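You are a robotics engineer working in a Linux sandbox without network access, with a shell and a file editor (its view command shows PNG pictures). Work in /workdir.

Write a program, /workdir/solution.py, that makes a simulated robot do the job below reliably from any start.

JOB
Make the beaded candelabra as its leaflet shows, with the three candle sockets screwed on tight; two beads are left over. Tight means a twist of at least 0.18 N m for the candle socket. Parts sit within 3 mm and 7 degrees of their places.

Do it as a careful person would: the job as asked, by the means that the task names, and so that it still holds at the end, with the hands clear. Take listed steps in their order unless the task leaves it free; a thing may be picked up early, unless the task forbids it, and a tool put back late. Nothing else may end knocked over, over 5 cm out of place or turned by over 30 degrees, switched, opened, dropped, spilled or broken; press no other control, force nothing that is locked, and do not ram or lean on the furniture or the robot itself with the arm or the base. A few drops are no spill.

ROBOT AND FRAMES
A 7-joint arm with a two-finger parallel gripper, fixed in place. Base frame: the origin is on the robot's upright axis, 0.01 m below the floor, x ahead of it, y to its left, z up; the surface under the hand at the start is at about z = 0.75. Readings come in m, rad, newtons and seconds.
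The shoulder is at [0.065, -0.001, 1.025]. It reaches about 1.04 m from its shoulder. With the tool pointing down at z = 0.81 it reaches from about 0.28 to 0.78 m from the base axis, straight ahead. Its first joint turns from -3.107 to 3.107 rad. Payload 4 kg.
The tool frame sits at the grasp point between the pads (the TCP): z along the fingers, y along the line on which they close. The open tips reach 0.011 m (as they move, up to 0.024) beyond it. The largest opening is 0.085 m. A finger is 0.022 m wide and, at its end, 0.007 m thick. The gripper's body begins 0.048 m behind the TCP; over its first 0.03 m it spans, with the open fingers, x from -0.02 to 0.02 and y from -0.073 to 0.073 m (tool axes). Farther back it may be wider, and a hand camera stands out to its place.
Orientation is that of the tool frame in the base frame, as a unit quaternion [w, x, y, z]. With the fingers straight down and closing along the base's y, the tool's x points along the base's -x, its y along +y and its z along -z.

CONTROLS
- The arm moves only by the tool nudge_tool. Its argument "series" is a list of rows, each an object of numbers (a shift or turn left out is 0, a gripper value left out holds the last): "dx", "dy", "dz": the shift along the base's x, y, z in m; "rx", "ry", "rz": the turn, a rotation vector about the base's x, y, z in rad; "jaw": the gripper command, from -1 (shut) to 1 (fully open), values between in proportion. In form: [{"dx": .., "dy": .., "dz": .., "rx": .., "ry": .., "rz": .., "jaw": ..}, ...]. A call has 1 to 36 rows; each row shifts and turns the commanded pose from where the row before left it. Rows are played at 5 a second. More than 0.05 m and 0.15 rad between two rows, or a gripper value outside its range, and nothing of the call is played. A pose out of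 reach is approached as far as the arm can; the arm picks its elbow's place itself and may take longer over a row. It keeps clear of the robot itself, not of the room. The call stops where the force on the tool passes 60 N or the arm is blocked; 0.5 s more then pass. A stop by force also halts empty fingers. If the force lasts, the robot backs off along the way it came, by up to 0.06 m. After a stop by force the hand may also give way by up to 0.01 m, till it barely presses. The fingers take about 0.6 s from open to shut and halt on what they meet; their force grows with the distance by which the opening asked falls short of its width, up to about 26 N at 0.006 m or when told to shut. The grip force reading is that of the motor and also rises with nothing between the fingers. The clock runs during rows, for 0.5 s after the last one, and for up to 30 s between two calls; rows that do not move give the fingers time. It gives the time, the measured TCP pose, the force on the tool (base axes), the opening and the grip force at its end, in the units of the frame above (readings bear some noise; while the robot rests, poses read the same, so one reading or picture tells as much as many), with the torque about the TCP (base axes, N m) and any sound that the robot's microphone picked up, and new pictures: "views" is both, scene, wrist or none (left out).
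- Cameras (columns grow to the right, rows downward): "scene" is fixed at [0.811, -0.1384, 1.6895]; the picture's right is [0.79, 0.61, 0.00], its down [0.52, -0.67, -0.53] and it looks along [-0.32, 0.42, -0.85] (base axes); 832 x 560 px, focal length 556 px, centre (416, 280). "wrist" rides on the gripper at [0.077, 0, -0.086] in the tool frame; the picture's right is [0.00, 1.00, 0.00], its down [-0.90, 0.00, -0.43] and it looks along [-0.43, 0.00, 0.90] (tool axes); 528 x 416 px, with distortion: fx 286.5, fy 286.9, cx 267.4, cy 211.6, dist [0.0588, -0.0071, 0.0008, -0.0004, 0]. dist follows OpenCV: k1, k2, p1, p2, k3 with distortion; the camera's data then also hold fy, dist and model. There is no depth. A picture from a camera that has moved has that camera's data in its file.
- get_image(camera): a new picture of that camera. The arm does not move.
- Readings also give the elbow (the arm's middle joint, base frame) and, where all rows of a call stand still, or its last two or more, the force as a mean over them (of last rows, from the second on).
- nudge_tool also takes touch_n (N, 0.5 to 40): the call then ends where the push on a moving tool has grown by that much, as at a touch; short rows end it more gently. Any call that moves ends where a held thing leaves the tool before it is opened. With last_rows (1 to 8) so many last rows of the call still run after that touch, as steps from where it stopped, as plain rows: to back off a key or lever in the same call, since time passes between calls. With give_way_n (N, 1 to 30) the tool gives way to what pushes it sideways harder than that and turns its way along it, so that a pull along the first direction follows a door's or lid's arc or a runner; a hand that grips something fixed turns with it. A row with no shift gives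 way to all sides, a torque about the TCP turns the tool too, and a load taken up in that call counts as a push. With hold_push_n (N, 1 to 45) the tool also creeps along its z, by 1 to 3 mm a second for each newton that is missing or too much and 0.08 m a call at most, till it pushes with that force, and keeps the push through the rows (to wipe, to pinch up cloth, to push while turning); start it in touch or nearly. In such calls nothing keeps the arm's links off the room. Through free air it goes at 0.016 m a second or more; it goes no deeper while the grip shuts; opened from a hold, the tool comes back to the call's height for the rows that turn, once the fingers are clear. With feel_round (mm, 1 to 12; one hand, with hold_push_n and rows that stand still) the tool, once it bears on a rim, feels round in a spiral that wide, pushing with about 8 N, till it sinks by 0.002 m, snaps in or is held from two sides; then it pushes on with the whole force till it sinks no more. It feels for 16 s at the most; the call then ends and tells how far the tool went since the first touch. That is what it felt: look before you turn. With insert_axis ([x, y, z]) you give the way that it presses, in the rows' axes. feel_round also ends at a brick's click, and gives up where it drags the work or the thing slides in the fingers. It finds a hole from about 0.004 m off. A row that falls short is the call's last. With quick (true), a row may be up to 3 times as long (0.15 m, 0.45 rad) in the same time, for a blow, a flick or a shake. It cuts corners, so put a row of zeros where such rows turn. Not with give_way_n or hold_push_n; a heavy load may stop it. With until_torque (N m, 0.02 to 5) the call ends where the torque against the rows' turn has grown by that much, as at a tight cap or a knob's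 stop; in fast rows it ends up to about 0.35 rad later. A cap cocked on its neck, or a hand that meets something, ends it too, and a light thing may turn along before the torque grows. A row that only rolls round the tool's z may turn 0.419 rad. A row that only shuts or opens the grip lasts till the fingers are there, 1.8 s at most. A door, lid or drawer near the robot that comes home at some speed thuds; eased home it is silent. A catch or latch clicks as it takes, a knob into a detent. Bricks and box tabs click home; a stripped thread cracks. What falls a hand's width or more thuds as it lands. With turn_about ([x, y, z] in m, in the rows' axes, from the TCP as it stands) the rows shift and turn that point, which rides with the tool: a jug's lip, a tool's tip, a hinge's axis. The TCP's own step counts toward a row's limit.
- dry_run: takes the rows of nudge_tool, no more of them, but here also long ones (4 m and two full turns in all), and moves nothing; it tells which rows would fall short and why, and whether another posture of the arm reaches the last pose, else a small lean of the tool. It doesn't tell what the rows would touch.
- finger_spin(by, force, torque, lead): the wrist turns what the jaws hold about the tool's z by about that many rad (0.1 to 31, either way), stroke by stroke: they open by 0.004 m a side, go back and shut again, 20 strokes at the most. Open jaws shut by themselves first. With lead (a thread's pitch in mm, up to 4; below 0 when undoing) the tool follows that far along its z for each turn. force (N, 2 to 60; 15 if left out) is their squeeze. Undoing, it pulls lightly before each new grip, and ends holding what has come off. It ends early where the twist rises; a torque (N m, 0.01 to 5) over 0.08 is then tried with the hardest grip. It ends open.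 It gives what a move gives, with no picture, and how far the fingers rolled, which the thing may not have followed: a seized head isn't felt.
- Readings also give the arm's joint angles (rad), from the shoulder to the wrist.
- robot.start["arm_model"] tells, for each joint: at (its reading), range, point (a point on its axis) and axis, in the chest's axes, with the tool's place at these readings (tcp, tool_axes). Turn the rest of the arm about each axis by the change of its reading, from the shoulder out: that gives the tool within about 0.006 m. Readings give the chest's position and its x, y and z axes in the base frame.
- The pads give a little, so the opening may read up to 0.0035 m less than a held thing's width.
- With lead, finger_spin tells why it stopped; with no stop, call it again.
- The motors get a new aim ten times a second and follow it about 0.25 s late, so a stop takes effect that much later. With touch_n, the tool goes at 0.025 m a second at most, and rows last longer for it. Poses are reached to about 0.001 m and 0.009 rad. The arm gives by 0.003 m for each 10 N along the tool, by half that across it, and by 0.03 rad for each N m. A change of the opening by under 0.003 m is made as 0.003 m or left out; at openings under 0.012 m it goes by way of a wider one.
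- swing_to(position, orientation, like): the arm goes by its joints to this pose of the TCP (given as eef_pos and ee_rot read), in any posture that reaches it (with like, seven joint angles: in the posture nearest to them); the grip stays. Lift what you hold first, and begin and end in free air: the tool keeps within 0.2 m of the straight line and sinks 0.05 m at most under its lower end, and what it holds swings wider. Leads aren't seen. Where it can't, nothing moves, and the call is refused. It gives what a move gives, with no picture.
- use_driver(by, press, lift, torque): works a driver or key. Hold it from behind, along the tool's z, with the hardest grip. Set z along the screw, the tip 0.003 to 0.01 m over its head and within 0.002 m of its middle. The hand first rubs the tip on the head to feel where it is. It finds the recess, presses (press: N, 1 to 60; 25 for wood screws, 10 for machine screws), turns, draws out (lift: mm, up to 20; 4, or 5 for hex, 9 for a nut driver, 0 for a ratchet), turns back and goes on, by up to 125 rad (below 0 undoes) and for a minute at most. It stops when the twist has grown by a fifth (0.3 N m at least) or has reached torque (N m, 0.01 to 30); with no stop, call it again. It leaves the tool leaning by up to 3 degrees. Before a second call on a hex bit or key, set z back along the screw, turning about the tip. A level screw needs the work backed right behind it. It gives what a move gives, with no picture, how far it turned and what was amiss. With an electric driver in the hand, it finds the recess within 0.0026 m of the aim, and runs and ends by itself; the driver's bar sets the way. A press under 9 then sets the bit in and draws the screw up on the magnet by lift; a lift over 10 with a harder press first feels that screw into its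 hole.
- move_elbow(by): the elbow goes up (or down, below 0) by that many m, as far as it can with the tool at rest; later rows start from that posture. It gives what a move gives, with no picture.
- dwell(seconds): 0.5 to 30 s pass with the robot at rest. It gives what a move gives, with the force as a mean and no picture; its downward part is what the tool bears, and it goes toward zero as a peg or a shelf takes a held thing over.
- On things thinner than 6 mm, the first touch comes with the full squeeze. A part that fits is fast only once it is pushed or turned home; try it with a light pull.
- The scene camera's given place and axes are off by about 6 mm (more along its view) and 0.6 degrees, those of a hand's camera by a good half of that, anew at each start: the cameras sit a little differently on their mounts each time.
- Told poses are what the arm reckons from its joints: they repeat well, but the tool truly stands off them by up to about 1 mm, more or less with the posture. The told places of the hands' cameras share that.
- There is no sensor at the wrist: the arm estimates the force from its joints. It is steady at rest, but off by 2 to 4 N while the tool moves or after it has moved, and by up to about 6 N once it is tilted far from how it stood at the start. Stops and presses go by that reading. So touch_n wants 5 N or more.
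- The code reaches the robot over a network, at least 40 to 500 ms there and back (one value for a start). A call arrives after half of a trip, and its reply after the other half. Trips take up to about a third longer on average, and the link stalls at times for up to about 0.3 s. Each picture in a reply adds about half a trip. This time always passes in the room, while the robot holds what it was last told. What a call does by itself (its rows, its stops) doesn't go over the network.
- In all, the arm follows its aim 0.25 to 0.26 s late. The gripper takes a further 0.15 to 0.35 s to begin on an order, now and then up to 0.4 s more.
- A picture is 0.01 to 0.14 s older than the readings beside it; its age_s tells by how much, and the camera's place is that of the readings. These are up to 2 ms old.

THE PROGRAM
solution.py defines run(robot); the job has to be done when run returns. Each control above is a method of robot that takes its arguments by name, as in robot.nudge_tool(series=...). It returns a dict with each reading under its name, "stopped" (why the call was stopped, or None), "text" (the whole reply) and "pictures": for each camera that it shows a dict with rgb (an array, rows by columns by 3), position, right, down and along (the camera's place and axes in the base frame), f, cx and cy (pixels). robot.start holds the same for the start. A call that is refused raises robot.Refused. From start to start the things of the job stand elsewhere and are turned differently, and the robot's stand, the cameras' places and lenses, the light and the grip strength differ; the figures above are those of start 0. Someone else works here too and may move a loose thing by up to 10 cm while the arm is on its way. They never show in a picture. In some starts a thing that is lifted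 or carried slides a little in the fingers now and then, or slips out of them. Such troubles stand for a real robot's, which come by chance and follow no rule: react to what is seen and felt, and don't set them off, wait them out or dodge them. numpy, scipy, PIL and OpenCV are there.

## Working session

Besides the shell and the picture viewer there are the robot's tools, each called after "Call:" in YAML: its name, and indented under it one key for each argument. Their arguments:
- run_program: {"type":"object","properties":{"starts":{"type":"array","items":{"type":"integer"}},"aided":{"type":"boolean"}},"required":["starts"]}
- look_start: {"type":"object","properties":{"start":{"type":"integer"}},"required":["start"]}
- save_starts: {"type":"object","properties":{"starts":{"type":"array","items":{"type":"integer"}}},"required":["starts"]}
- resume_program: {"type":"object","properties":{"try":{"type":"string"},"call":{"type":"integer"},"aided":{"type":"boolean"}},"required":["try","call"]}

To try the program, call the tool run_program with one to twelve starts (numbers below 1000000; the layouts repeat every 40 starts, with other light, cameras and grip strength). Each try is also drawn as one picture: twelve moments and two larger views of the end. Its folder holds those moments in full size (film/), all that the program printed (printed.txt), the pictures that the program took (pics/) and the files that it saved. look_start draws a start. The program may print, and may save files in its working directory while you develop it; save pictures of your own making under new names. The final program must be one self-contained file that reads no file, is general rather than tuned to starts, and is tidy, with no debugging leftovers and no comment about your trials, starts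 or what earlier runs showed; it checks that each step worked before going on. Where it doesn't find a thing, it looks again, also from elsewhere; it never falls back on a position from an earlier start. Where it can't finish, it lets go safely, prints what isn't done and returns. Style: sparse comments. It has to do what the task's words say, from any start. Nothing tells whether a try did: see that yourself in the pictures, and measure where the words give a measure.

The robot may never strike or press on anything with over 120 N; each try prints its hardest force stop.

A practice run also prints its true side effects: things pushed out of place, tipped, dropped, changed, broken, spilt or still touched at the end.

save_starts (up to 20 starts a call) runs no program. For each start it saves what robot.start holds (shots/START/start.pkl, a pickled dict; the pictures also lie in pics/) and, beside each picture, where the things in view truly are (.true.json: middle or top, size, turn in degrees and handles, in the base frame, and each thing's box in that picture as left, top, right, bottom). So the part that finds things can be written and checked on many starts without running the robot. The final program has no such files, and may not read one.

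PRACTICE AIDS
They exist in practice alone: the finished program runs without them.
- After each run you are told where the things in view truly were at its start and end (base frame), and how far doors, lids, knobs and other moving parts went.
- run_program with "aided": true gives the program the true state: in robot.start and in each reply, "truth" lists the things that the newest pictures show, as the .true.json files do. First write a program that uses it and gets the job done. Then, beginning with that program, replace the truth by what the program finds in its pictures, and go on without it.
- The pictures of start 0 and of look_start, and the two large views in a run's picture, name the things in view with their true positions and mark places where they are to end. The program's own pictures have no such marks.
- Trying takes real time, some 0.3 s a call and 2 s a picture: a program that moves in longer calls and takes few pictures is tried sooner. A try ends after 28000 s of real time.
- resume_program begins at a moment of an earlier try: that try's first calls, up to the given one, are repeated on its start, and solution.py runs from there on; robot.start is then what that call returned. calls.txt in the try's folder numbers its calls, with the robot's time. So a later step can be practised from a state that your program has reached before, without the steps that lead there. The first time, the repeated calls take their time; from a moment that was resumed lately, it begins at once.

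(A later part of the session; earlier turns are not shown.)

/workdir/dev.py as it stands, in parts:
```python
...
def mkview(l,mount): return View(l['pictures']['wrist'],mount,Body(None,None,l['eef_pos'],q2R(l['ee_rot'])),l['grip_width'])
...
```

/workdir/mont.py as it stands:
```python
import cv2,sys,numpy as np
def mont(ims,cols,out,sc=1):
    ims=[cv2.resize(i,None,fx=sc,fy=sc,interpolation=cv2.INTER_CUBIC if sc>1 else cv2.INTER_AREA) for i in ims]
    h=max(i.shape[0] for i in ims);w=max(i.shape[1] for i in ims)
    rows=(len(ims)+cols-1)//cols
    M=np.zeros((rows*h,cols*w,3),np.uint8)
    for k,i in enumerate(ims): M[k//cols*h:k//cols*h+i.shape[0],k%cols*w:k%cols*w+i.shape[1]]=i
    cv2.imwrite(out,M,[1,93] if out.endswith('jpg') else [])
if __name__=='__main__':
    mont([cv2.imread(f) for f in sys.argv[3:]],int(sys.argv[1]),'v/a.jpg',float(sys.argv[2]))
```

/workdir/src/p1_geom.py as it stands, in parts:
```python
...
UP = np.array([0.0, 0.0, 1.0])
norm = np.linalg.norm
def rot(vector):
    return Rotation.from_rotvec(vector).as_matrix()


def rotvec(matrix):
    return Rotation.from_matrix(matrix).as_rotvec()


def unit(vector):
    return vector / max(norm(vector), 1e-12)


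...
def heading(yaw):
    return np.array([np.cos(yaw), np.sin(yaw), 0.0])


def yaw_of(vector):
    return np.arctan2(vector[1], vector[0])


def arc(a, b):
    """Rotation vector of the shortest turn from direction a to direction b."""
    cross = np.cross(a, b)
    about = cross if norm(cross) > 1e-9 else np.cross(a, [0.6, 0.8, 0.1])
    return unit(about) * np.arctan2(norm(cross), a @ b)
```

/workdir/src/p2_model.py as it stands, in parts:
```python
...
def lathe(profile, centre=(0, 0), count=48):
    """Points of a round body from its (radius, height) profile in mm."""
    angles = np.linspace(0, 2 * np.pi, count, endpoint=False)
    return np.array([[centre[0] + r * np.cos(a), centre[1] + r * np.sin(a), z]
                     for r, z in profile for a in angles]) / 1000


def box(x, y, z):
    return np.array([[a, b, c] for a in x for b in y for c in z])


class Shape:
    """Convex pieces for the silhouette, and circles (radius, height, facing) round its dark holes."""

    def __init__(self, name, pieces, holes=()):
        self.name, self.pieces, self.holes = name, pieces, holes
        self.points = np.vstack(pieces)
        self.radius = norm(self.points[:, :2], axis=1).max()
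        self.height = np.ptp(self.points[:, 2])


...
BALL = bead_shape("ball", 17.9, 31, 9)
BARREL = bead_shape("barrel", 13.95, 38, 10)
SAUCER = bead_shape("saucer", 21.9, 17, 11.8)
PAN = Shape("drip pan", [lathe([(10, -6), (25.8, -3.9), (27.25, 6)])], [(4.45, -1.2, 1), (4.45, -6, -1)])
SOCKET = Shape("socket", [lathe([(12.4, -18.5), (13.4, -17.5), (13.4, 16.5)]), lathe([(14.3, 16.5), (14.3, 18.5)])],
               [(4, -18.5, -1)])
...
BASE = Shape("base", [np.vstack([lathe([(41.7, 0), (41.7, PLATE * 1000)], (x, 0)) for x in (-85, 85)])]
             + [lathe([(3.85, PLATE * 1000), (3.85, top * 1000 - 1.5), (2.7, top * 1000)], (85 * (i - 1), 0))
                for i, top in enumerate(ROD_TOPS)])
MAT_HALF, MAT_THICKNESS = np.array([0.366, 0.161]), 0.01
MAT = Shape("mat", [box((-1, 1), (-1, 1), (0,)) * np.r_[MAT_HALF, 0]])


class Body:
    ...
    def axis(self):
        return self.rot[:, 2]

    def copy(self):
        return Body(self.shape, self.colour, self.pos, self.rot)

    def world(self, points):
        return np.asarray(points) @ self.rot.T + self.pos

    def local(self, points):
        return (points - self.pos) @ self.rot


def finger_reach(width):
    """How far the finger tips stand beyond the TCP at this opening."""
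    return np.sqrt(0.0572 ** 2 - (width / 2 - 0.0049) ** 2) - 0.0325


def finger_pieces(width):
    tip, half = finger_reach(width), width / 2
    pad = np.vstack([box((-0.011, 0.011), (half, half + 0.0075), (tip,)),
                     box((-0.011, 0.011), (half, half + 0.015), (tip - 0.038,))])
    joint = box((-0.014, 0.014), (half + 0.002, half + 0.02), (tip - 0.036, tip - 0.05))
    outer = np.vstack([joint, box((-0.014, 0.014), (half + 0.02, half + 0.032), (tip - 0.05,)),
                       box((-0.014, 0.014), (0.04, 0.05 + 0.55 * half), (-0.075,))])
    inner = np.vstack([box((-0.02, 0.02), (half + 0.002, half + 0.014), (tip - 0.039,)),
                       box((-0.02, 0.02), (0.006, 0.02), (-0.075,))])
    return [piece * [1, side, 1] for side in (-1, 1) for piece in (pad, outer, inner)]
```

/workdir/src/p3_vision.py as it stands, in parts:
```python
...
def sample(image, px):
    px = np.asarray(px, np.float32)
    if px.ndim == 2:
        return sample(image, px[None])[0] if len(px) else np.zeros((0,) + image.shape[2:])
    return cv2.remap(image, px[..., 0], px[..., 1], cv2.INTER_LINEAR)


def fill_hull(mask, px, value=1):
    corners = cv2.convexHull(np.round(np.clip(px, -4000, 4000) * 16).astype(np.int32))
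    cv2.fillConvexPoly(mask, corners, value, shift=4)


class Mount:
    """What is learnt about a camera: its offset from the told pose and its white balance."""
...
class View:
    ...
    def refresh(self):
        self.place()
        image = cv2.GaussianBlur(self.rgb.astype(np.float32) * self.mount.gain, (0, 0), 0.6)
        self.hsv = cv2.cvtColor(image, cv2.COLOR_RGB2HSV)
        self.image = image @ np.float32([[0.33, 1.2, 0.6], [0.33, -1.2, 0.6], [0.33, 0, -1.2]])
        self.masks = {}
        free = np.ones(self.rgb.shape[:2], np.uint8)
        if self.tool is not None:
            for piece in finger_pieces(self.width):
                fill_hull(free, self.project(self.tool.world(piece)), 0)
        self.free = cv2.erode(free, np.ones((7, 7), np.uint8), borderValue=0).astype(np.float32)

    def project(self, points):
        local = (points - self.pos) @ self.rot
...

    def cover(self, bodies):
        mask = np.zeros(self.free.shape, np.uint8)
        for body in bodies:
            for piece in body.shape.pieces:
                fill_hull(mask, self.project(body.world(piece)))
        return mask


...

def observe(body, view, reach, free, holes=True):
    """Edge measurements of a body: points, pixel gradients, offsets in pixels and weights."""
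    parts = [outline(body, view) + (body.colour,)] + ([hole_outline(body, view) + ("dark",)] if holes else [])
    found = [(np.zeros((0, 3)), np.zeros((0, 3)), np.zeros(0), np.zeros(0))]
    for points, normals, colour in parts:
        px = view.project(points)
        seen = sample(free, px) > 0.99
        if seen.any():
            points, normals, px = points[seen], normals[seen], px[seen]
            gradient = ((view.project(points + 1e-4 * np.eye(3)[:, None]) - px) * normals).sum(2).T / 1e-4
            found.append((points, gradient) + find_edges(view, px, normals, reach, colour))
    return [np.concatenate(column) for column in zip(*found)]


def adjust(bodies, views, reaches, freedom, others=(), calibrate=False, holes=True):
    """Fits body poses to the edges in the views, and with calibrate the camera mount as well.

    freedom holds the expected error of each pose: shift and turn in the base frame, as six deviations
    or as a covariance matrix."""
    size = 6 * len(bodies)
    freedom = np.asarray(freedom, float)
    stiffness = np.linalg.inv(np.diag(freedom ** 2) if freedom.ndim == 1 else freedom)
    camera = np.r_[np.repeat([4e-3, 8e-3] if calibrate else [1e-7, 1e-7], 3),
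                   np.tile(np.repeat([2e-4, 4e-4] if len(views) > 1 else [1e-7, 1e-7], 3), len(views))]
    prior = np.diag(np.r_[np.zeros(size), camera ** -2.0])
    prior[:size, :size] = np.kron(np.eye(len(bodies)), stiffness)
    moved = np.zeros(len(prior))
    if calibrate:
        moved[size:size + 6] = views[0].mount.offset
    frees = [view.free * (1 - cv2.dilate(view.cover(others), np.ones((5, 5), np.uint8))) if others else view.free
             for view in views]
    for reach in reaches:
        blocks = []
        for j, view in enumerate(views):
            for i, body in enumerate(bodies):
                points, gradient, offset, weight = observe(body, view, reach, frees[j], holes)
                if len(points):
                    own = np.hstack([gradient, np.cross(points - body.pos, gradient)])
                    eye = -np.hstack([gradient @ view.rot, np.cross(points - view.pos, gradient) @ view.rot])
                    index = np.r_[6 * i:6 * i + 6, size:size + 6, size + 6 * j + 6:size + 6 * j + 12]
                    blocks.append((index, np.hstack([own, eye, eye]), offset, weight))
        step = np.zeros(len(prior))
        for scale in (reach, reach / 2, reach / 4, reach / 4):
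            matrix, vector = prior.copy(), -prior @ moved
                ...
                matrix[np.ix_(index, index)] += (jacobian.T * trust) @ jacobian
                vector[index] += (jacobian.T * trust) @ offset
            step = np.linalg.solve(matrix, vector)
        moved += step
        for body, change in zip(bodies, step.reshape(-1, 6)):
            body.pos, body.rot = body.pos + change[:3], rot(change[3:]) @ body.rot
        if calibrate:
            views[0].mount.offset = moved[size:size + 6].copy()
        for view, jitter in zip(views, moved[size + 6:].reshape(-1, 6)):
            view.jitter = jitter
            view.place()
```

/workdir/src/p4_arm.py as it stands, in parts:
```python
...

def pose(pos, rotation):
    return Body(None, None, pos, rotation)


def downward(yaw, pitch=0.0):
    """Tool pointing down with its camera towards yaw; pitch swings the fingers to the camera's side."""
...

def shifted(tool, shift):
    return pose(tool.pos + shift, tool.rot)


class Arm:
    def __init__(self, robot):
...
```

View /workdir/v/a.jpg

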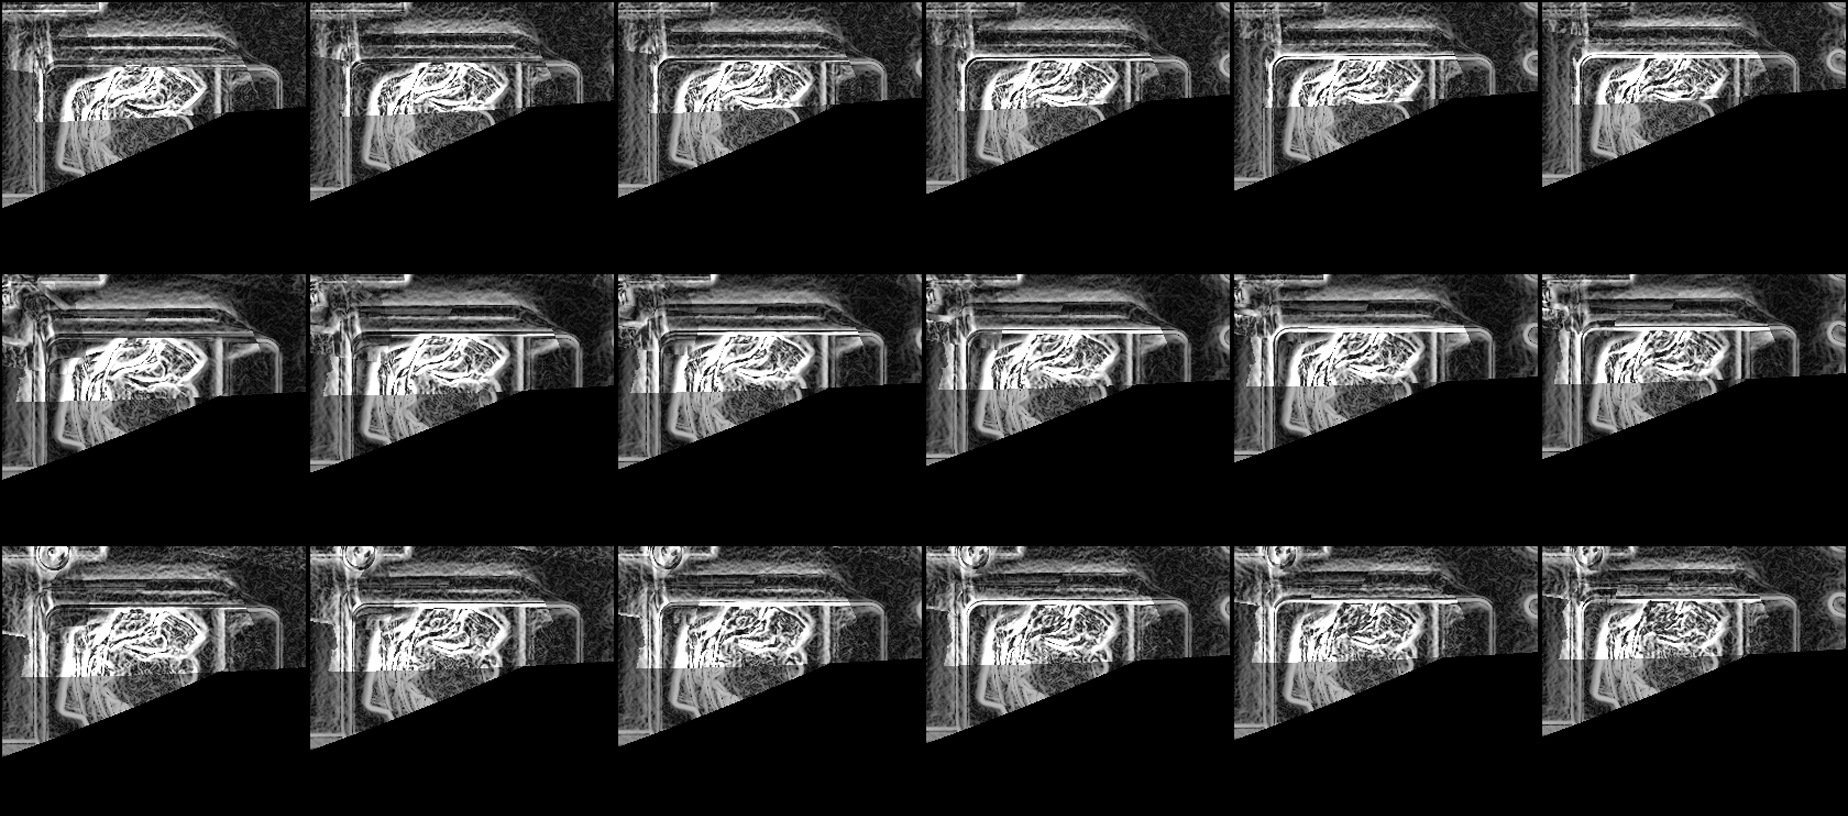

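```bash
cd /workdir && python3 - <<'EOF'
s=open('src/p2_model.py').read()
s=s.replace('''class Shape:
    """Convex pieces for the silhouette, and circles (radius, height, facing) round its dark holes."""

    def __init__(self, name, pieces, holes=()):
        self.name, self.pieces, self.holes = name, pieces, holes
        self.points = np.vstack(pieces)
        self.radius = norm(self.points[:, :2], axis=1).max()
        self.height = np.ptp(self.points[:, 2])
''','''def beyond(a, b):
    """Signed distance to a corner, from the signed distances to its two faces."""
    return np.hypot(np.maximum(a, 0), np.maximum(b, 0)) + np.minimum(np.maximum(a, b), 0)


class Shape:
    """Convex pieces, circles (radius, height, facing) round the holes, and the corner radius in plan."""

    def __init__(self, name, pieces, holes=(), corner=1.0):
        self.name, self.pieces, self.holes, self.corner = name, pieces, holes, corner
        self.points = np.vstack(pieces)
        self.radius = norm(self.points[:, :2], axis=1).max()
        self.height = np.ptp(self.points[:, 2])
        self.bounds = [((piece.max(0) + piece.min(0)) / 2, np.ptp(piece, axis=0) / 2) for piece in pieces]

    def plan_distance(self, x, y, piece=0):
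        middle, half = self.bounds[piece]
        corner = min(self.corner, *half[:2])
        return beyond(abs(x - middle[0]) - half[0] + corner, abs(y - middle[1]) - half[1] + corner) - corner

    def distance(self, x, y, z):
        return np.min([beyond(self.plan_distance(x, y, i), abs(z - middle[2]) - half[2])
                       for i, (middle, half) in enumerate(self.bounds)], 0)
''')
s=s.replace('''MAT = Shape("mat", [box((-1, 1), (-1, 1), (0,)) * np.r_[MAT_HALF, 0]])
''','''MAT = Shape("mat", [box((-1, 1), (-1, 1), (0,)) * np.r_[MAT_HALF, 0]], corner=0)
BOARD = Shape("board", [box((-0.371, 0.371), (-0.166, 0.166), (-0.1, 0))], corner=0)
TABLE = Shape("table", [box((-2, 2), (-2, 2), (-1, -MAT_THICKNESS))], corner=0)
TRAY = Shape("tray", [box((-0.12, 0.12), (-0.15, 0.15), (-MAT_THICKNESS, 0.075))], corner=0.024)
LEAFLET = Shape("leaflet", [box((-0.228, 0.228), (-0.002, 0.1), (0, 0.315))], corner=0)
LEAFLET_LEAN = 0.51
''')
s=s.replace('''        return (points - self.pos) @ self.rot

''','''        return (points - self.pos) @ self.rot

    def distance(self, points):
        return self.shape.distance(*np.moveaxis(self.local(points), -1, 0))

    def carry(self, body):
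        """A body given in this frame, in the base frame."""
        return Body(body.shape, body.colour, self.world(body.pos), self.rot @ body.rot)

    def relative(self, body):
        """A body given in the base frame, in this frame."""
        return Body(body.shape, body.colour, self.local(body.pos), self.rot.T @ body.rot)


def pose(pos, rotation):
    return Body(None, None, pos, rotation)


def shifted(body, shift):
    return Body(body.shape, body.colour, body.pos + shift, body.rot)

''')
open('src/p2_model.py','w').write(s)
s=open('src/p4_arm.py').read()
s=s.replace('''def pose(pos, rotation):
    return Body(None, None, pos, rotation)


''','').replace('''def shifted(tool, shift):
    return pose(tool.pos + shift, tool.rot)


''','')
open('src/p4_arm.py','w').write(s)
s=open('src/p3_vision.py').read()
s=s.replace("np.repeat([2e-4, 4e-4] if len(views) > 1 else [1e-7, 1e-7], 3)","np.repeat([4e-4, 1e-3] if calibrate else [1e-7, 1e-7], 3)")
s=s.replace('''    def cover(self, bodies):
        mask = np.zeros(self.free.shape, np.uint8)
        for body in bodies:
            for piece in body.shape.pieces:
                fill_hull(mask, self.project(body.world(piece)))
        return mask
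''','''    def hide(self, bodies):
        """Leaves the fingers and these bodies out of all measurements."""
        pieces = [body.world(piece) for body in bodies for piece in body.shape.pieces]
        if self.tool is not None:
            pieces += [self.tool.world(piece) for piece in finger_pieces(self.width)]
        free = np.ones(self.rgb.shape[:2], np.uint8)
        for piece in pieces:
            fill_hull(free, self.project(piece), 0)
        self.free = cv2.erode(free, np.ones((7, 7), np.uint8), borderValue=0).astype(np.float32)

    def sees(self, px):
        return sample(self.free, px) > 0.99
''')
s=s.replace('''        free = np.ones(self.rgb.shape[:2], np.uint8)
        if self.tool is not None:
            for piece in finger_pieces(self.width):
                fill_hull(free, self.project(self.tool.world(piece)), 0)
        self.free = cv2.erode(free, np.ones((7, 7), np.uint8), borderValue=0).astype(np.float32)

    def project''','''        self.hide([])

    def project''')
s=s.replace("def observe(body, view, reach, free, holes=True):","def observe(body, view, reach, holes=True):").replace("seen = sample(free, px) > 0.99","seen = view.sees(px)")
s=s.replace("freedom, others=(), calibrate","freedom, calibrate").replace('''    frees = [view.free * (1 - cv2.dilate(view.cover(others), np.ones((5, 5), np.uint8))) if others else view.free
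             for view in views]
''','').replace("reach, frees[j], holes","reach, holes")
s=s.replace('''        for view, jitter in zip(views, moved[size + 6:].reshape(-1, 6)):
            view.jitter = jitter
            view.place()
''','''            for view, jitter in zip(views, moved[size + 6:].reshape(-1, 6)):
                view.jitter = jitter.copy()
                view.place()


def support(body, views, slack=1.0, holes=True):
    """The share of the body's visible edges that the pictures confirm."""
    found = [observe(body, view, 2 * slack + 1, holes)[2:] for view in views]
    offset, weight = (np.concatenate(column) for column in zip(*found))
    return np.sum(np.sqrt(weight) * np.exp(-0.5 * (offset / slack) ** 2)) / max(len(weight), 25)
''')
s=s.replace("        moved[size:size + 6] = views[0].mount.offset\n","        moved[size:] = np.concatenate([views[0].mount.offset] + [view.jitter for view in views])\n")
open('src/p3_vision.py','w').write(s)
EOF
cat > src/p5_find.py <<'EOF'
# ---------------------------------------------------------------- finding things

KINDS = {"gold": (PAN, SOCKET), "teal": (SAUCER, BALL), "pink": (SAUCER, BALL, BARREL), "purple": (BARREL,),
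         "orange": (BALL,), "cream": (SAUCER, BALL, BARREL)}
FIXED = 1e-6


def plane(frame, xs, ys, z=0.0):
    """Grid of points in a body's frame, indexed by x and y."""
    return frame.world(np.stack(np.broadcast_arrays(xs[:, None], ys[None], z), -1))


def brightness(view, points):
    """Log brightness at the points, and whether they are in sight."""
    px = view.project(points)
    return np.log(sample(view.image, px)[..., 0] + 12), view.sees(px)


def match_outline(shape, views, frame, xs, ys, yaws, pattern, contrast):
    """Best place for a level outline; pattern gives the expected shade by the distance from it, in cells."""
    cell = xs[1] - xs[0]
    middle, half = shape.bounds[0]
    points = plane(frame, xs, ys, middle[2] + half[2])
    field, count = 0, 0
    for view in views:
        light, seen = brightness(view, points)
        slope = np.array(np.gradient(ndimage.gaussian_filter(light, 0.8)))
        seen = ndimage.binary_erosion(seen, iterations=2)
        field, count = field + seen * slope / (norm(slope, axis=0) + contrast), count + seen
    field = field / np.maximum(count, 1)
    sinks = -np.gradient(field[0], axis=0) - np.gradient(field[1], axis=1)
    reach = int(norm(half[:2]) / cell) + 5
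    x, y = np.mgrid[-reach:reach + 1, -reach:reach + 1] * cell
    best = -1.0, None
    for yaw in yaws:
        c, s = np.cos(yaw), np.sin(yaw)
        template = pattern(shape.plan_distance(c * x + s * y, c * y - s * x) / cell)
        score = cv2.filter2D(sinks, -1, template, borderType=cv2.BORDER_CONSTANT)
        score /= norm(np.gradient(template), axis=0).sum()
        if score.max() > best[0]:
            i, j = np.unravel_index(score.argmax(), score.shape)
            best = score.max(), frame.carry(Body(shape, "dark", [xs[i], ys[j], 0], rot(yaw * UP)))
    return best


def dark_inside(cells):
    return np.tanh(cells) - 1


def bright_line(cells):
    return np.exp(-0.5 * cells ** 2)


def find_mat(views, height):
    grid = np.arange(-1.2, 1.2, 0.012)
    score, mat = match_outline(MAT, views, pose(height * UP, np.eye(3)), grid, grid, np.arange(0, np.pi, 0.04),
                               dark_inside, 0.06)
    if mat.pos @ mat.rot[:, 1] < 0:
        mat.rot = rot(np.pi * UP) @ mat.rot
    note("mat", score, mat.pos)
    return mat if score > 0.2 else None


def find_base(views, mat):
    base = match_outline(BASE, views, mat, np.arange(-0.36, 0.36, 0.003), np.arange(-0.2, 0.24, 0.003),
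                         np.arange(-1.56, 1.57, 0.04), dark_inside, 0.02)[1]
    adjust([base], views, [5, 3, 2], [0.005, 0.005, 0.001, FIXED, FIXED, 0.05])
    note("base", support(base, views), mat.local(base.pos))
    return base if support(base, views) > 0.3 else None


def find_tray(views, mat):
    score, tray = match_outline(TRAY, views, mat, np.arange(0.38, 0.85, 0.002), np.arange(-0.25, 0.55, 0.002),
                                np.arange(-0.3, 0.31, 0.02), bright_line, 0.01)
    note("tray", score, mat.local(tray.pos), rotvec(mat.rot.T @ tray.rot))
    return tray if score > 0.08 else None


def find_leaflet(views, mat):
    """The leaning plane on which the print looks the same from all sides."""
    cell = 0.003
    xs, heights = np.arange(-0.4, 0.4, cell), np.arange(0.01, 0.2, cell)

    def trial(y, yaw, blur):
        frame = mat.carry(Body(LEAFLET, None, [0, y, -MAT_THICKNESS], rot(yaw * UP) @ rot([-LEAFLET_LEAN, 0, 0])))
        points = plane(pose(frame.pos, frame.rot[:, [0, 2, 1]]), xs, heights)
        prints = []
        for light, seen in (brightness(view, points) for view in views):
            detail = cv2.GaussianBlur(light, (0, 0), blur) - cv2.GaussianBlur(light, (0, 0), 2 * blur)
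            prints.append(np.tanh(detail / 0.08) * ndimage.minimum_filter(seen, int(6 * blur)))
        agreement = (np.sum(prints, 0) ** 2 - np.sum(np.square(prints), 0)).mean(1)
        return agreement.mean(), y, yaw, frame, agreement

    def search(ys, yaws, blur):
        return max((trial(y, yaw, blur) for y in ys for yaw in yaws), key=lambda found: found[0])

    _, y, yaw, _, _ = search(np.arange(0.15, 0.36, 0.015), np.arange(-0.4, 0.41, 0.08), 2.0)
    score, _, _, leaflet, agreement = search(y + np.arange(-4, 5) * 0.003, yaw + np.arange(-4, 5) * 0.015, 0.7)
    printed = np.minimum(ndimage.maximum_filter(agreement, 5), score)
    window = ndimage.gaussian_filter(ndimage.uniform_filter(printed, int(0.42 / cell), mode="constant"), 3)
    leaflet.pos = leaflet.world([xs[window.argmax()], 0, 0])
    note("leaflet", score, mat.local(leaflet.pos), yaw_of(mat.rot.T @ leaflet.rot[:, 0]))
    return leaflet if score > 0.05 else None


def balance(views, mat):
    """Sets the camera's white balance so that the mat comes out grey."""
    points = plane(mat, np.linspace(-0.33, 0.33, 60), np.linspace(-0.13, 0.13, 24))
    colours = np.vstack([sample(view.rgb, view.project(points))[view.sees(view.project(points))] + 1.0
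                         for view in views])
    views[0].mount.gain = 1 / np.median(colours / colours.mean(1, keepdims=True), 0).astype(np.float32)
    for view in views:
        view.refresh()


def ground(mat, points):
    x, y, _ = np.moveaxis(mat.local(points), -1, 0)
    return mat.pos[2] - MAT_THICKNESS * (BOARD.plan_distance(x, y) > 0)


def tilt(body):
    return np.arccos(np.clip(body.axis[2], -1, 1))


def resting(shape, colour, place, axis, mat):
    body = Body(shape, colour, place, rot(arc(UP, axis)))
    body.pos[2] += ground(mat, body.pos) - body.world(shape.points)[:, 2].min()
    return body


def ball_axis(ball, views):
    """The direction in which a ball shows its dark bore."""
    index = np.arange(400) + 0.5
    axes = np.column_stack([np.cos(2.4 * index), np.sin(2.4 * index), index / np.sqrt(400 ** 2 - index ** 2)])
    axes /= norm(axes, axis=1)[:, None]
    frames = Rotation.from_rotvec([arc(UP, axis) for axis in axes]).as_matrix()
    spots = np.einsum("aij,pj->api", frames, lathe([(2, 15), (7.5, 15.5)], count=8))
    total, count = 0, 0.5
    for view in views:
        for end in (-1, 1):
            light, seen = brightness(view, ball.pos + end * spots)
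            seen = seen.all(1) & (end * axes @ unit(view.pos - ball.pos) > 0.4)
            total = total + seen * np.tanh((light[:, 8:] - light[:, :8]) / 0.4).mean(1)
            count = count + seen
    return axes[np.argmax(total / count)]


def attitudes(shape):
    lying = [heading(yaw) for yaw in np.arange(6) * np.pi / 6]
    leaning = [unit(UP + 0.4 * heading(yaw)) for yaw in np.arange(4) * np.pi / 2]
    return {BALL: [UP], SAUCER: [UP], BARREL: [UP] + lying, SOCKET: [UP] + lying, PAN: [UP] + leaning}[shape]


def refine(body, views, mat):
    """Fits a part's pose; one that can only be standing flat is set exactly upright."""
    adjust([body], views, [4, 2], [0.004, 0.004, 0.004, 0.15, 0.15, 0.15])
    if body.colour != "gold" and body.axis[2] < 0:
        body.rot = body.rot * [1, -1, -1]
    at_edge = -0.002 < BOARD.plan_distance(*mat.local(body.pos)[:2]) < body.shape.radius
    if tilt(body) < (0.06 if at_edge else 0.2):
        body.rot = np.eye(3)
        adjust([body], views, [3, 2], [0.004, 0.004, 0.002, FIXED, FIXED, FIXED])
    return body


def recognise(shape, colour, place, views, mat):
    """The pose of such a part near this place that agrees best with the views."""
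    scale = np.median([view.focal[0] / norm(view.pos - place) for view in views]) / 1000
    trials = [resting(shape, colour, place, axis, mat) for axis in attitudes(shape)]
    for body in trials:
        turn = FIXED if shape is BALL else 0.15
        adjust([body], views, [9 * scale, 5 * scale, 3 * scale], [0.01, 0.01, 0.004, turn, turn, 0.3], holes=False)
    body = max(trials, key=lambda trial: support(trial, views, 1.2 * scale, holes=False))
    if shape is BALL:
        other = Body(shape, colour, body.pos, rot(arc(UP, ball_axis(body, views))))
    else:
        other = Body(shape, colour, body.pos, body.rot * [1, -1, -1])
    return max((refine(trial, views, mat) for trial in (body, other)), key=lambda trial: support(trial, views))


def find_parts(views, mat, fixtures):
    """All loose parts on and round the mat."""
    cell = 0.003
    points = plane(mat, np.arange(-0.7, 0.7, cell), np.arange(-0.3, 0.5, cell))
    points[..., 2] = ground(mat, points) + 0.011
    open_floor = np.min([fixture.distance(points) for fixture in fixtures], 0) > 0.005
    pixels = [view.project(points) for view in views]
    seen = [view.sees(px) for view, px in zip(views, pixels)]
    apart = np.hypot(*np.mgrid[-14:15, -14:15]) * cell
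    found = []
    for colour, shapes in KINDS.items():
        share = sum(sample(view.mask(colour), px) * sight for view, px, sight in zip(views, pixels, seen))
        share = share / np.maximum(sum(seen), 2)
        for shape in shapes:
            radius = max(shape.radius, 0.016)
            disc, ring = apart < radius, abs(apart - radius - 0.008) < 0.004
            response = cv2.filter2D(share, -1, disc / disc.sum() - ring / ring.sum())
            peaks = (response == ndimage.maximum_filter(response, 9)) & (response > 0.25) & open_floor
            for place in points[peaks]:
                body = recognise(shape, colour, place, [v for v in views if v.sees(v.project(place[None]))[0]], mat)
                found.append((support(body, views), body))
    parts = []
    for score, body in sorted(found, key=lambda pair: -pair[0]):
        if all(norm(body.pos - part.pos) > max(body.shape.radius, part.shape.radius, 0.02) for part in parts):
            note("   ", body, round(score, 2), mat.local(body.pos), body.axis, sorted([round(s, 2) for s, b in found if b.shape is not body.shape and norm(b.pos - body.pos) < 0.02])[-1:])
            if score > 0.35:
                parts.append(body)
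    return parts


EOF
cat > dbg1.py <<'EOF'
def note(*a):
    print(*[round(float(x),3) if isinstance(x,(float,np.floating)) else x for x in a])
EOF
echo "exec(open('/workdir/dbg1.py').read())
def load(d):
    L=pickle.load(open(d+'/log.pkl','rb')); m=Mount()
    return L[0][2],[mkview(l,m) for _,_,l in L if isinstance(l,dict) and 'wrist' in l.get('pictures',{})]" >> dev.py
cat > t3.py <<'EOF'
from dev import *
for d in sorted(glob.glob(sys.argv[1])):
    st,V=load(d); S=View(st['pictures']['scene'],Mount()); T=[time.time()]
    mat=find_mat([S,V[0]],.75); V=V[1:12]; balance(V,mat)
    adjust([mat],V,[16,8,4,3],[.02,.02,.02,1e-6,1e-6,.05]); adjust([mat],V,[6,4,2],[.02,.02,.02,1e-6,1e-6,.05],calibrate=True); print(mat.pos,V[0].mount.offset*1000); T+=[time.time()]
    base=find_base(V,mat); T+=[time.time()]; tray=find_tray(V,mat); T+=[time.time()]; lf=find_leaflet(V[:3],mat); T+=[time.time()]
    P=find_parts(V,mat,[base,tray,lf]); T+=[time.time()]
    adjust([p for p in P if tilt(p)==0]+[base],V,[3,2,2],[.003]*3+[FIXED,FIXED,.02],calibrate=True); print(base.pos,V[0].mount.offset*1000); T+=[time.time()]
    print(np.diff(T))
EOF
cat > t1.py <<'EOF'
from dev import *
M=pickle.load(open('mats.pkl','rb'))
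import dev
R=[]
dev.note=lambda *a:R.append(a[1])
D=[]
for s in range(40):
    st=pickle.load(open(f'shots/{s}/start.pkl','rb'))
    V=[View(st['pictures']['scene'],Mount()),mkview(st,Mount())]
    mat=find_mat(V,0.75); D.append(norm(mat.pos-M[s][0]) if mat else 9)
print(np.round(R,2),np.round(D,3))
EOF
python3 t1.py; python3 t3.py 'runs/009*'
```

```text
[0.59 0.57 0.52 0.6  0.58 0.49 0.57 0.54 0.6  0.6  0.54 0.5  0.53 0.57 0.46 0.57 0.54 0.51 0.55 0.55 0.48 0.49 0.56 0.56 0.52 0.57 0.54 0.55 0.6  0.54 0.52 0.53 0.54 0.52 0.51 0.6  0.56 0.59 0.55
 0.55] [0.002 0.006 0.006 0.005 0.002 0.015 0.008 0.006 0.004 0.004 0.011 0.004 0.007 0.011 0.002 0.005 0.009 0.002 0.005 0.007 0.    0.008 0.001 0.001 0.008 0.001 0.006 0.009 0.004 0.012 0.003 0.003 0.002
 0.007 0.009 0.007 0.004 0.006 0.007 0.009]
mat 0.587 [0.528 0.336 0.75 ]
[0.5291 0.3329 0.7601] [-1.6754 -1.0876 -0.4144 -3.9006 -0.5846  4.9087]
base 0.752 [0.0011 0.0449 0.0009]
tray 0.299 [0.544 0.206 0.   ] [0. 0. 0.]
leaflet 0.459 [-0.0693  0.2212 -0.01  ] 0.14
    gold socket 0.9 [0.294  0.1466 0.0147] [-0.7563 -0.6538 -0.0239] [np.float64(0.19)]
    gold socket 0.89 [ 0.2823 -0.0147  0.0136] [-0.7938 -0.6082 -0.0012] [np.float64(0.18)]
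    gold socket 0.86 [ 0.0802 -0.0938  0.014 ] [-0.7717 -0.6357  0.0196] [np.float64(0.23)]
    cream saucer 0.83 [-0.2598 -0.1172  0.0088] [-0.  0.  1.] [np.float64(0.36)]
    cream ball 0.78 [-0.1999  0.0603  0.0161] [-0. -0.  1.] [np.float64(0.35)]
    teal saucer 0.74 [-0.2579 -0.0399  0.0081] [-0. -0.  1.] [np.float64(0.3)]
    pink saucer 0.72 [-0.2597  0.0408  0.0089] [-0.  0.  1.] [np.float64(0.34)]
    cream barrel 0.72 [-0.1845 -0.1143  0.0192] [-0.  0.  1.] [np.float64(0.3)]
    pink ball 0.7 [-0.1825  0.1173  0.0162] [-0. -0.  1.] [np.float64(0.3)]
    pink barrel 0.68 [-0.0912 -0.1102  0.0198] [0. 0. 1.] [np.float64(0.27)]
    purple barrel 0.68 [-0.3262 -0.0668  0.0191] [0. 0. 1.] []
    gold drip pan 0.68 [ 0.318  -0.1152  0.0063] [ 0. -0.  1.] [np.float64(0.3)]
    orange ball 0.68 [-0.1841 -0.037   0.0159] [0. 0. 1.] []
    pink ball 0.68 [-0.3231  0.0964  0.0161] [-0.  0.  1.] [np.float64(0.27)]
    teal saucer 0.66 [-0.3352  0.039   0.0081] [-0.  0.  1.] [np.float64(0.32)]
    teal ball 0.58 [-0.257   0.1155  0.0152] [-0. -0.  1.] [np.float64(0.24)]
    cream barrel 0.58 [-0.3407 -0.1272  0.0206] [ 0. -0.  1.] [np.float64(0.3)]
    gold drip pan 0.57 [0.0627 0.1369 0.0074] [-0.0778  0.031  -0.9965] [np.float64(0.33)]
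    gold drip pan 0.51 [ 0.2107 -0.0857  0.0086] [ 0.1406  0.1452 -0.9794] [np.float64(0.32)]
    gold socket 0.42 [-0.4197  0.5011  0.0072] [-0.3221 -0.9467 -0.0017] []
    cream barrel 0.38 [0.3685 0.5068 0.0057] [-0.1348 -0.9909  0.0055] []
    cream barrel 0.38 [-0.309   0.3421  0.0076] [ 0.1502 -0.9321  0.3297] [np.float64(0.27)]
    cream ball 0.32 [-0.2418  0.3553 -0.0033] [0.7438 0.0808 0.6635] [np.float64(0.2)]
    cream barrel 0.28 [ 0.3507  0.1521 -0.0063] [ 0.8178 -0.5749  0.0263] [np.float64(0.2)]
    cream ball 0.2 [ 0.3527  0.1458 -0.0001] [ 0.7774 -0.0087  0.629 ] [np.float64(0.28)]
    cream saucer 0.2 [-0.2376  0.3494  0.0017] [-0.0238  0.344   0.9387] [np.float64(0.32)]
    cream barrel 0.19 [-0.2428  0.353   0.005 ] [0.2038 0.9692 0.138 ] [np.float64(0.32)]
    cream ball 0.19 [-0.6176  0.1836  0.006 ] [-0. -0.  1.] [np.float64(0.13)]
    cream barrel 0.19 [ 0.4751 -0.2214  0.0035] [ 0.6982 -0.7155  0.0251] [np.float64(0.17)]
    pink ball 0.17 [-0.2617  0.362   0.0063] [ 0. -0.  1.] [np.float64(0.11)]
    pink ball 0.17 [-0.2616  0.3619  0.0064] [ 0. -0.  1.] [np.float64(0.11)]
    cream ball 0.17 [ 0.4728 -0.2248  0.005 ] [-0.5339 -0.8034  0.2637] [np.float64(0.19)]
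    cream ball 0.14 [0.4636 0.3652 0.0054] [-0.  0.  1.] [np.float64(0.12)]
    cream barrel 0.13 [-0.6186  0.1807  0.0035] [-0.8665  0.4986  0.0241] [np.float64(0.19)]
    cream saucer 0.12 [0.4686 0.3604 0.0013] [ 0. -0.  1.] [np.float64(0.14)]
    pink barrel 0.11 [-0.2697  0.3623  0.0036] [ 0.3551 -0.9348  0.0103] [np.float64(0.17)]
    cream saucer 0.1 [ 0.4759 -0.2315 -0.0029] [-0.  0.  1.] [np.float64(0.19)]
    cream saucer 0.09 [-0.6131  0.1888  0.0002] [0. 0. 1.] [np.float64(0.19)]
    cream barrel 0.08 [-0.5558  0.1826  0.0031] [-0.5489  0.8356  0.0231] [np.float64(0.07)]
    cream ball 0.07 [-0.5574  0.1837  0.005 ] [ 0.4698 -0.4843  0.7381] [np.float64(0.08)]
    cream saucer 0.06 [-0.5691  0.189  -0.0016] [-0.  0.  1.] [np.float64(0.08)]
[0.5583 0.3674 0.7611] [-1.7028 -1.5224 -1.0936 -4.4711 -0.5824  5.7758]
[0.2844 0.3499 0.2549 0.9051 6.4333 0.3725]
mat 0.541 [0.372 0.396 0.75 ]
[0.388  0.3873 0.7401] [-3.2636  1.4056 -4.1274 -0.1201 -2.863  -3.51  ]
base 0.786 [-0.0001  0.0449  0.0007]
tray 0.306 [0.544 0.206 0.   ] [0. 0. 0.]
leaflet 0.446 [-0.0368  0.2261 -0.01  ] -0.11
    gold socket 0.9 [ 0.2226 -0.0248  0.0133] [-0.9899  0.1418 -0.0066] [np.float64(0.21)]
    pink ball 0.86 [-0.396   0.1222  0.0062] [-0.9697  0.2119  0.1215] [np.float64(0.38)]
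    cream ball 0.85 [-0.1826  0.039   0.0165] [-0.  0.  1.] [np.float64(0.33)]
    gold socket 0.85 [0.3879 0.0089 0.0081] [-0.8592  0.4242  0.286 ] [np.float64(0.31)]
    cream saucer 0.84 [-0.246  -0.1133  0.0088] [-0. -0.  1.] [np.float64(0.35)]
    gold socket 0.82 [ 0.0865 -0.0896  0.0136] [-0.9658 -0.2593  0.0032] [np.float64(0.19)]
    cream barrel 0.79 [-0.3091 -0.099   0.019 ] [-0.  0.  1.] [np.float64(0.28)]
    purple barrel 0.74 [-0.3347 -0.037   0.0189] [ 0. -0.  1.] []
    cream barrel 0.73 [-0.1846 -0.1144  0.0192] [0. 0. 1.] [np.float64(0.27)]
    pink saucer 0.72 [-0.2597  0.0406  0.0092] [-0.  0.  1.] [np.float64(0.32)]
    teal saucer 0.71 [-0.258  -0.0399  0.0082] [ 0. -0.  1.] [np.float64(0.31)]
    orange ball 0.68 [-0.1841 -0.0371  0.0158] [-0.  0.  1.] []
    pink ball 0.67 [-0.1826  0.1171  0.0166] [0. 0. 1.] [np.float64(0.31)]
    teal saucer 0.66 [-0.3352  0.0389  0.0081] [0. 0. 1.] [np.float64(0.32)]
    pink barrel 0.62 [-0.0914 -0.1103  0.0197] [ 0. -0.  1.] [np.float64(0.23)]
    cream ball 0.59 [0.3722 0.5054 0.0066] [-0.6509  0.4571  0.6061] [np.float64(0.34)]
    gold drip pan 0.56 [ 0.327  -0.1432  0.0056] [ 0. -0.  1.] [np.float64(0.27)]
    gold drip pan 0.55 [ 0.007  -0.1243  0.0047] [-0.  0.  1.] [np.float64(0.33)]
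    gold drip pan 0.54 [0.1857 0.074  0.0073] [ 0. -0.  1.] [np.float64(0.31)]
    teal ball 0.53 [-0.2571  0.1152  0.0157] [0. 0. 1.] [np.float64(0.27)]
    cream barrel 0.38 [-0.2408  0.4056  0.004 ] [-0.0146 -0.9044  0.4265] [np.float64(0.23)]
    cream ball 0.33 [-0.54    0.2441  0.0048] [-0.6527  0.721   0.2326] [np.float64(0.21)]
    gold socket 0.32 [-0.6164  0.032  -0.0006] [ 0.6752  0.7245 -0.1383] []
    gold socket 0.32 [-0.421   0.5018  0.0065] [-0.426  -0.9047  0.0015] []
    cream ball 0.31 [-0.1741  0.4096  0.0033] [0.0035 0.9912 0.1323] [np.float64(0.27)]
    gold socket 0.3 [-0.4208  0.5006  0.0062] [-0.4308 -0.9007 -0.0556] []
    gold socket 0.3 [-0.4207  0.499   0.0068] [-0.4519 -0.8914 -0.034 ] []
    cream barrel 0.29 [0.3498 0.149  0.0015] [ 0.6862 -0.6816  0.2541] [np.float64(0.2)]
    cream barrel 0.28 [-0.5365  0.3385  0.0032] [0.8013 0.5963 0.049 ] [np.float64(0.19)]
    gold socket 0.27 [-0.6083  0.0746  0.0024] [0.7378 0.6722 0.0613] []
    cream saucer 0.27 [-0.168   0.4119 -0.0053] [ 0.2337 -0.1067  0.9664] [np.float64(0.31)]
    cream barrel 0.26 [-0.5362  0.3144  0.0036] [0.7499 0.6585 0.064 ] [np.float64(0.19)]
    cream barrel 0.23 [0.1754 0.4092 0.0025] [-0.7924  0.6075  0.0547] [np.float64(0.18)]
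    gold socket 0.23 [-0.0545  0.3931  0.0028] [ 0.6877 -0.726   0.0047] []
    cream ball 0.23 [ 0.4661 -0.2251  0.0051] [-0.6828 -0.7294  0.0427] [np.float64(0.21)]
    cream barrel 0.23 [0.3781 0.1357 0.0063] [0.7342 0.6762 0.0611] []
    cream barrel 0.22 [-0.1717  0.403   0.0041] [-0.5421  0.8357  0.0884] [np.float64(0.31)]
    cream ball 0.22 [-0.6632  0.1898  0.0066] [ 0.9341 -0.3357  0.1216] [np.float64(0.16)]
    cream barrel 0.21 [ 0.47   -0.222   0.0035] [ 0.7467 -0.6609  0.0758] [np.float64(0.23)]
    cream saucer 0.21 [-0.5456  0.2491 -0.0012] [-0. -0.  1.] [np.float64(0.33)]
    cream ball 0.2 [0.3523 0.1418 0.0088] [0.2902 0.1693 0.9419] [np.float64(0.29)]
    cream barrel 0.2 [-0.0551 -0.2591  0.0118] [ 0. -0.  1.] [np.float64(0.14)]
    cream ball 0.19 [-0.5394  0.3328  0.0058] [ 0. -0.  1.] [np.float64(0.28)]
    cream barrel 0.19 [ 0.2125 -0.2909  0.0022] [-0.7034 -0.7071  0.0716] []
    cream ball 0.19 [-0.5397  0.3115  0.0057] [-0.4977  0.8297  0.253 ] [np.float64(0.26)]
    cream barrel 0.18 [ 0.6406 -0.0996  0.0027] [0.6454 0.763  0.0362] []
    cream ball 0.18 [0.1728 0.4074 0.0023] [-0.  0.  1.] [np.float64(0.23)]
    cream barrel 0.17 [ 0.5057 -0.2226  0.0025] [ 0.7947 -0.604   0.0601] [np.float64(0.16)]
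    cream ball 0.16 [-0.54    0.276   0.0055] [-0.5024  0.8274  0.2511] []
    cream saucer 0.16 [-0.6598  0.1951 -0.0023] [ 0. -0.  1.] [np.float64(0.22)]
    cream ball 0.16 [ 0.5081 -0.226   0.0044] [-0.5697 -0.81    0.1388] [np.float64(0.17)]
    gold socket 0.16 [-0.5399  0.0962 -0.0016] [ 0.6254  0.7803 -0.0013] []
    gold socket 0.15 [-0.5387  0.12   -0.0007] [-0.7577 -0.6396 -0.1296] []
    cream barrel 0.15 [-0.6643  0.2149  0.0022] [0.0547 0.9978 0.0383] []
    cream saucer 0.14 [ 0.4713  0.3695 -0.002 ] [-0.  0.  1.] []
    cream ball 0.14 [-0.0529 -0.2561  0.006 ] [0.4694 0.853  0.2282] [np.float64(0.2)]
    cream ball 0.14 [ 0.338  -0.2235  0.0063] [-0.4735 -0.8696  0.1402] [np.float64(0.08)]
    cream saucer 0.13 [ 0.4715 -0.2314 -0.0013] [-0.  0.  1.] [np.float64(0.23)]
    cream saucer 0.12 [ 0.5009 -0.231  -0.0011] [-0.  0.  1.] [np.float64(0.17)]
    pink barrel 0.11 [-0.1958  0.4104  0.0048] [-0.0407 -0.9989  0.0233] []
    cream saucer 0.11 [ 0.1768  0.4096 -0.0014] [ 0. -0.  1.] [np.float64(0.23)]
    gold socket 0.11 [ 0.0713 -0.2746  0.0016] [ 0.0646 -0.0027 -0.9979] []
    cream saucer 0.1 [ 0.6982 -0.0784 -0.0013] [-0. -0.  1.] []
    gold socket 0.1 [-0.5781  0.0801  0.0102] [-0.  0.  1.] []
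    gold socket 0.09 [-0.5929  0.1225  0.0043] [ 0.7392 -0.6727 -0.0324] []
    cream ball 0.09 [0.3525 0.1213 0.0148] [ 0.7191 -0.0243  0.6945] []
    cream saucer 0.08 [-0.0499 -0.2604  0.0023] [-0.  0.  1.] [np.float64(0.2)]
    cream barrel 0.08 [ 0.3287 -0.2213  0.0115] [ 0. -0.  1.] [np.float64(0.14)]
    gold socket 0.06 [-0.3626 -0.2704  0.0031] [ 0.9953 -0.0964  0.0083] [np.float64(0.04)]
    cream saucer 0.05 [ 0.3361 -0.2316 -0.0022] [-0.  0.  1.] [np.float64(0.14)]
    gold drip pan 0.04 [-0.3818 -0.2708 -0.0025] [0. 0. 1.] [np.float64(0.06)]
    gold socket 0.03 [-0.6613 -0.2073  0.0032] [ 0.9995 -0.0268 -0.0176] []
    cream barrel 0.01 [ 0.5    -0.2733  0.0041] [-0.5176 -0.8556  0.0011] [np.float64(0.0)]
    cream ball 0.0 [ 0.503  -0.264   0.0055] [0. 0. 1.] [np.float64(0.01)]
[0.4183 0.4207 0.7417] [-3.4246  0.8733 -4.8496 -0.6759 -2.612  -2.9019]
[0.2522 0.2891 0.2151 0.633  7.4729 0.4051]
mat 0.537 [0.432 0.228 0.75 ]
[0.4384 0.2296 0.745 ] [ 0.3486  0.9389  0.995  -3.9074  4.0228  0.9481]
base 0.852 [0.     0.045  0.0007]
tray 0.32 [0.544 0.206 0.   ] [0. 0. 0.]
leaflet 0.479 [ 0.0139  0.2145 -0.01  ] 0.11
    gold socket 0.88 [ 0.3163 -0.0373  0.014 ] [ 0.2299  0.9728 -0.0299] [np.float64(0.27)]
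    cream ball 0.87 [-0.1826  0.0389  0.016 ] [-0.  0.  1.] [np.float64(0.44)]
    gold socket 0.86 [ 0.2343 -0.0411  0.0137] [0.4224 0.9063 0.013 ] [np.float64(0.26)]
    gold socket 0.81 [0.0222 0.1502 0.014 ] [-0.6741  0.7386 -0.0037] [np.float64(0.22)]
    pink barrel 0.7 [-0.0912 -0.1105  0.0197] [ 0. -0.  1.] [np.float64(0.34)]
    cream barrel 0.68 [-0.1651 -0.1293  0.0186] [0. 0. 1.] [np.float64(0.35)]
    purple barrel 0.66 [-0.3351 -0.0374  0.0179] [ 0. -0.  1.] []
    cream barrel 0.66 [-0.3945 -0.1374  0.0023] [-0.1179 -0.9879  0.1007] [np.float64(0.47)]
    pink ball 0.66 [-0.1825  0.1171  0.0164] [-0. -0.  1.] [np.float64(0.35)]
    pink ball 0.65 [-0.3482  0.0953  0.0147] [-0.  0.  1.] [np.float64(0.37)]
    pink saucer 0.64 [-0.2656  0.052   0.0082] [-0.  0.  1.] [np.float64(0.46)]
    gold drip pan 0.64 [0.3639 0.0806 0.007 ] [-0. -0.  1.] [np.float64(0.32)]
    orange ball 0.64 [-0.1847 -0.0376  0.0152] [-0.  0.  1.] []
    cream saucer 0.63 [-0.2977 -0.1274  0.0031] [ 0.2522 -0.1137  0.961 ] [np.float64(0.57)]
    teal saucer 0.61 [-0.2587 -0.0404  0.0072] [-0.  0.  1.] [np.float64(0.34)]
    teal saucer 0.59 [-0.3366  0.0391  0.0065] [-0.  0.  1.] [np.float64(0.38)]
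    gold drip pan 0.59 [ 0.0611 -0.1447  0.0032] [-0. -0.  1.] [np.float64(0.32)]
    gold drip pan 0.56 [0.2209 0.035  0.0071] [ 0. -0.  1.] [np.float64(0.3)]
    teal ball 0.52 [-0.2594  0.1158  0.0127] [0. 0. 1.] [np.float64(0.26)]
    cream barrel 0.5 [-0.3733 -0.1245  0.0166] [0.2406 0.9637 0.1153] [np.float64(0.41)]
    cream ball 0.48 [0.3736 0.5055 0.0072] [-0.2059 -0.9784  0.0209] [np.float64(0.42)]
    gold socket 0.43 [-0.5316 -0.107   0.0042] [-0.6717 -0.7344  0.0971] [np.float64(0.37)]
    pink saucer 0.43 [-0.3709  0.0996 -0.0086] [ 0.3424 -0.0968  0.9346] []
    gold socket 0.32 [-0.4179  0.5011  0.0062] [-0.3809 -0.9223 -0.0657] [np.float64(0.05)]
    gold socket 0.32 [-0.201  -0.2196  0.0039] [-0.4949  0.8501  0.1804] [np.float64(0.3)]
    gold drip pan 0.3 [-0.2146 -0.2223  0.0026] [ 0.3246  0.3793 -0.8665] [np.float64(0.32)]
    gold socket 0.3 [-0.4252  0.4984  0.0058] [-0.9844  0.1685  0.0509] [np.float64(0.05)]
    gold socket 0.29 [-0.4254  0.4991  0.0053] [-0.9833  0.1762  0.0452] [np.float64(0.05)]
    cream ball 0.27 [-0.1932  0.3467  0.006 ] [-0.4493  0.8503  0.2739] [np.float64(0.26)]
    cream barrel 0.26 [-0.1942  0.3425  0.0061] [-0.1246 -0.8853  0.4481] [np.float64(0.27)]
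    gold socket 0.25 [-0.5383  0.122  -0.0003] [0.8308 0.5529 0.0637] []
    gold socket 0.25 [-0.3057 -0.2181  0.0057] [ 0.6484 -0.7606  0.0326] []
    cream ball 0.22 [0.5566 0.0499 0.0071] [-0.6429  0.6382  0.4236] []
    cream ball 0.2 [ 0.2207 -0.2933  0.0046] [-0.3593  0.0835  0.9295] [np.float64(0.11)]
    cream barrel 0.2 [ 0.4903 -0.2216  0.0036] [ 0.6062 -0.7947  0.0297] [np.float64(0.16)]
    cream ball 0.19 [-0.1271  0.3487  0.0023] [-0.9425  0.2022  0.266 ] [np.float64(0.18)]
    cream barrel 0.19 [0.3512 0.1446 0.0101] [ 0.6666 -0.7454  0.0059] [np.float64(0.18)]
    cream barrel 0.19 [0.3601 0.0327 0.0236] [0.794  0.5874 0.1567] [np.float64(0.1)]
    cream barrel 0.18 [-0.1241  0.3469  0.0007] [-0.8489 -0.1867  0.4946] [np.float64(0.19)]
    cream ball 0.18 [0.354  0.1411 0.0089] [ 0.6802 -0.0946  0.7269] [np.float64(0.19)]
    cream ball 0.18 [0.2211 0.4418 0.0013] [-0.  0.  1.] [np.float64(0.17)]
    cream barrel 0.18 [ 0.4738 -0.2213  0.0038] [ 0.6575 -0.7447  0.1148] [np.float64(0.16)]
    cream barrel 0.17 [0.2224 0.4409 0.0026] [-0.7249  0.6884  0.0243] [np.float64(0.18)]
    cream ball 0.16 [ 0.3545 -0.1381  0.0144] [-0.0594 -0.4091  0.9106] [np.float64(0.16)]
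    cream barrel 0.16 [ 0.3559 -0.1313  0.0271] [-0.8442 -0.5342  0.0437] [np.float64(0.16)]
    cream ball 0.16 [ 0.4905 -0.2242  0.006 ] [-0.5088 -0.7898  0.3426] [np.float64(0.2)]
    cream saucer 0.14 [ 0.4787 -0.2318 -0.0023] [0. 0. 1.] [np.float64(0.2)]
    gold socket 0.11 [ 0.007  -0.2681  0.0035] [0.1216 0.9886 0.0891] []
    cream saucer 0.11 [ 0.2258 -0.2955 -0.0027] [0. 0. 1.] [np.float64(0.2)]
    cream ball 0.1 [0.3698 0.0361 0.0182] [0.7341 0.4056 0.5446] [np.float64(0.19)]
    cream barrel 0.1 [ 0.3708 -0.2202  0.0051] [-0.5551  0.8286  0.0724] [np.float64(0.09)]
    cream ball 0.09 [ 0.3584 -0.2235  0.0063] [-0.6515 -0.7393  0.1704] [np.float64(0.1)]
    gold socket 0.08 [-0.2622 -0.2631  0.0104] [-0.  0.  1.] []
    cream saucer 0.08 [ 0.2242  0.4422 -0.0013] [-0. -0.  1.] [np.float64(0.18)]
    gold socket 0.08 [-0.3147 -0.2567  0.005 ] [-0.2976  0.9497 -0.0977] []
    gold socket 0.07 [-0.3515 -0.2522  0.0036] [ 0.9407 -0.3376 -0.0321] [np.float64(0.07)]
    gold drip pan 0.07 [-0.339  -0.2531  0.0033] [-0.4519 -0.0508  0.8906] [np.float64(0.07)]
    cream ball 0.05 [-0.4206  0.498   0.0054] [ 0. -0.  1.] [np.float64(0.32)]
[0.4734 0.2582 0.7467] [ 0.4378  1.0709  0.5512 -3.7044  3.2711  1.587 ]
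[0.2544 0.2788 0.2105 0.6644 7.1349 0.3637]
```

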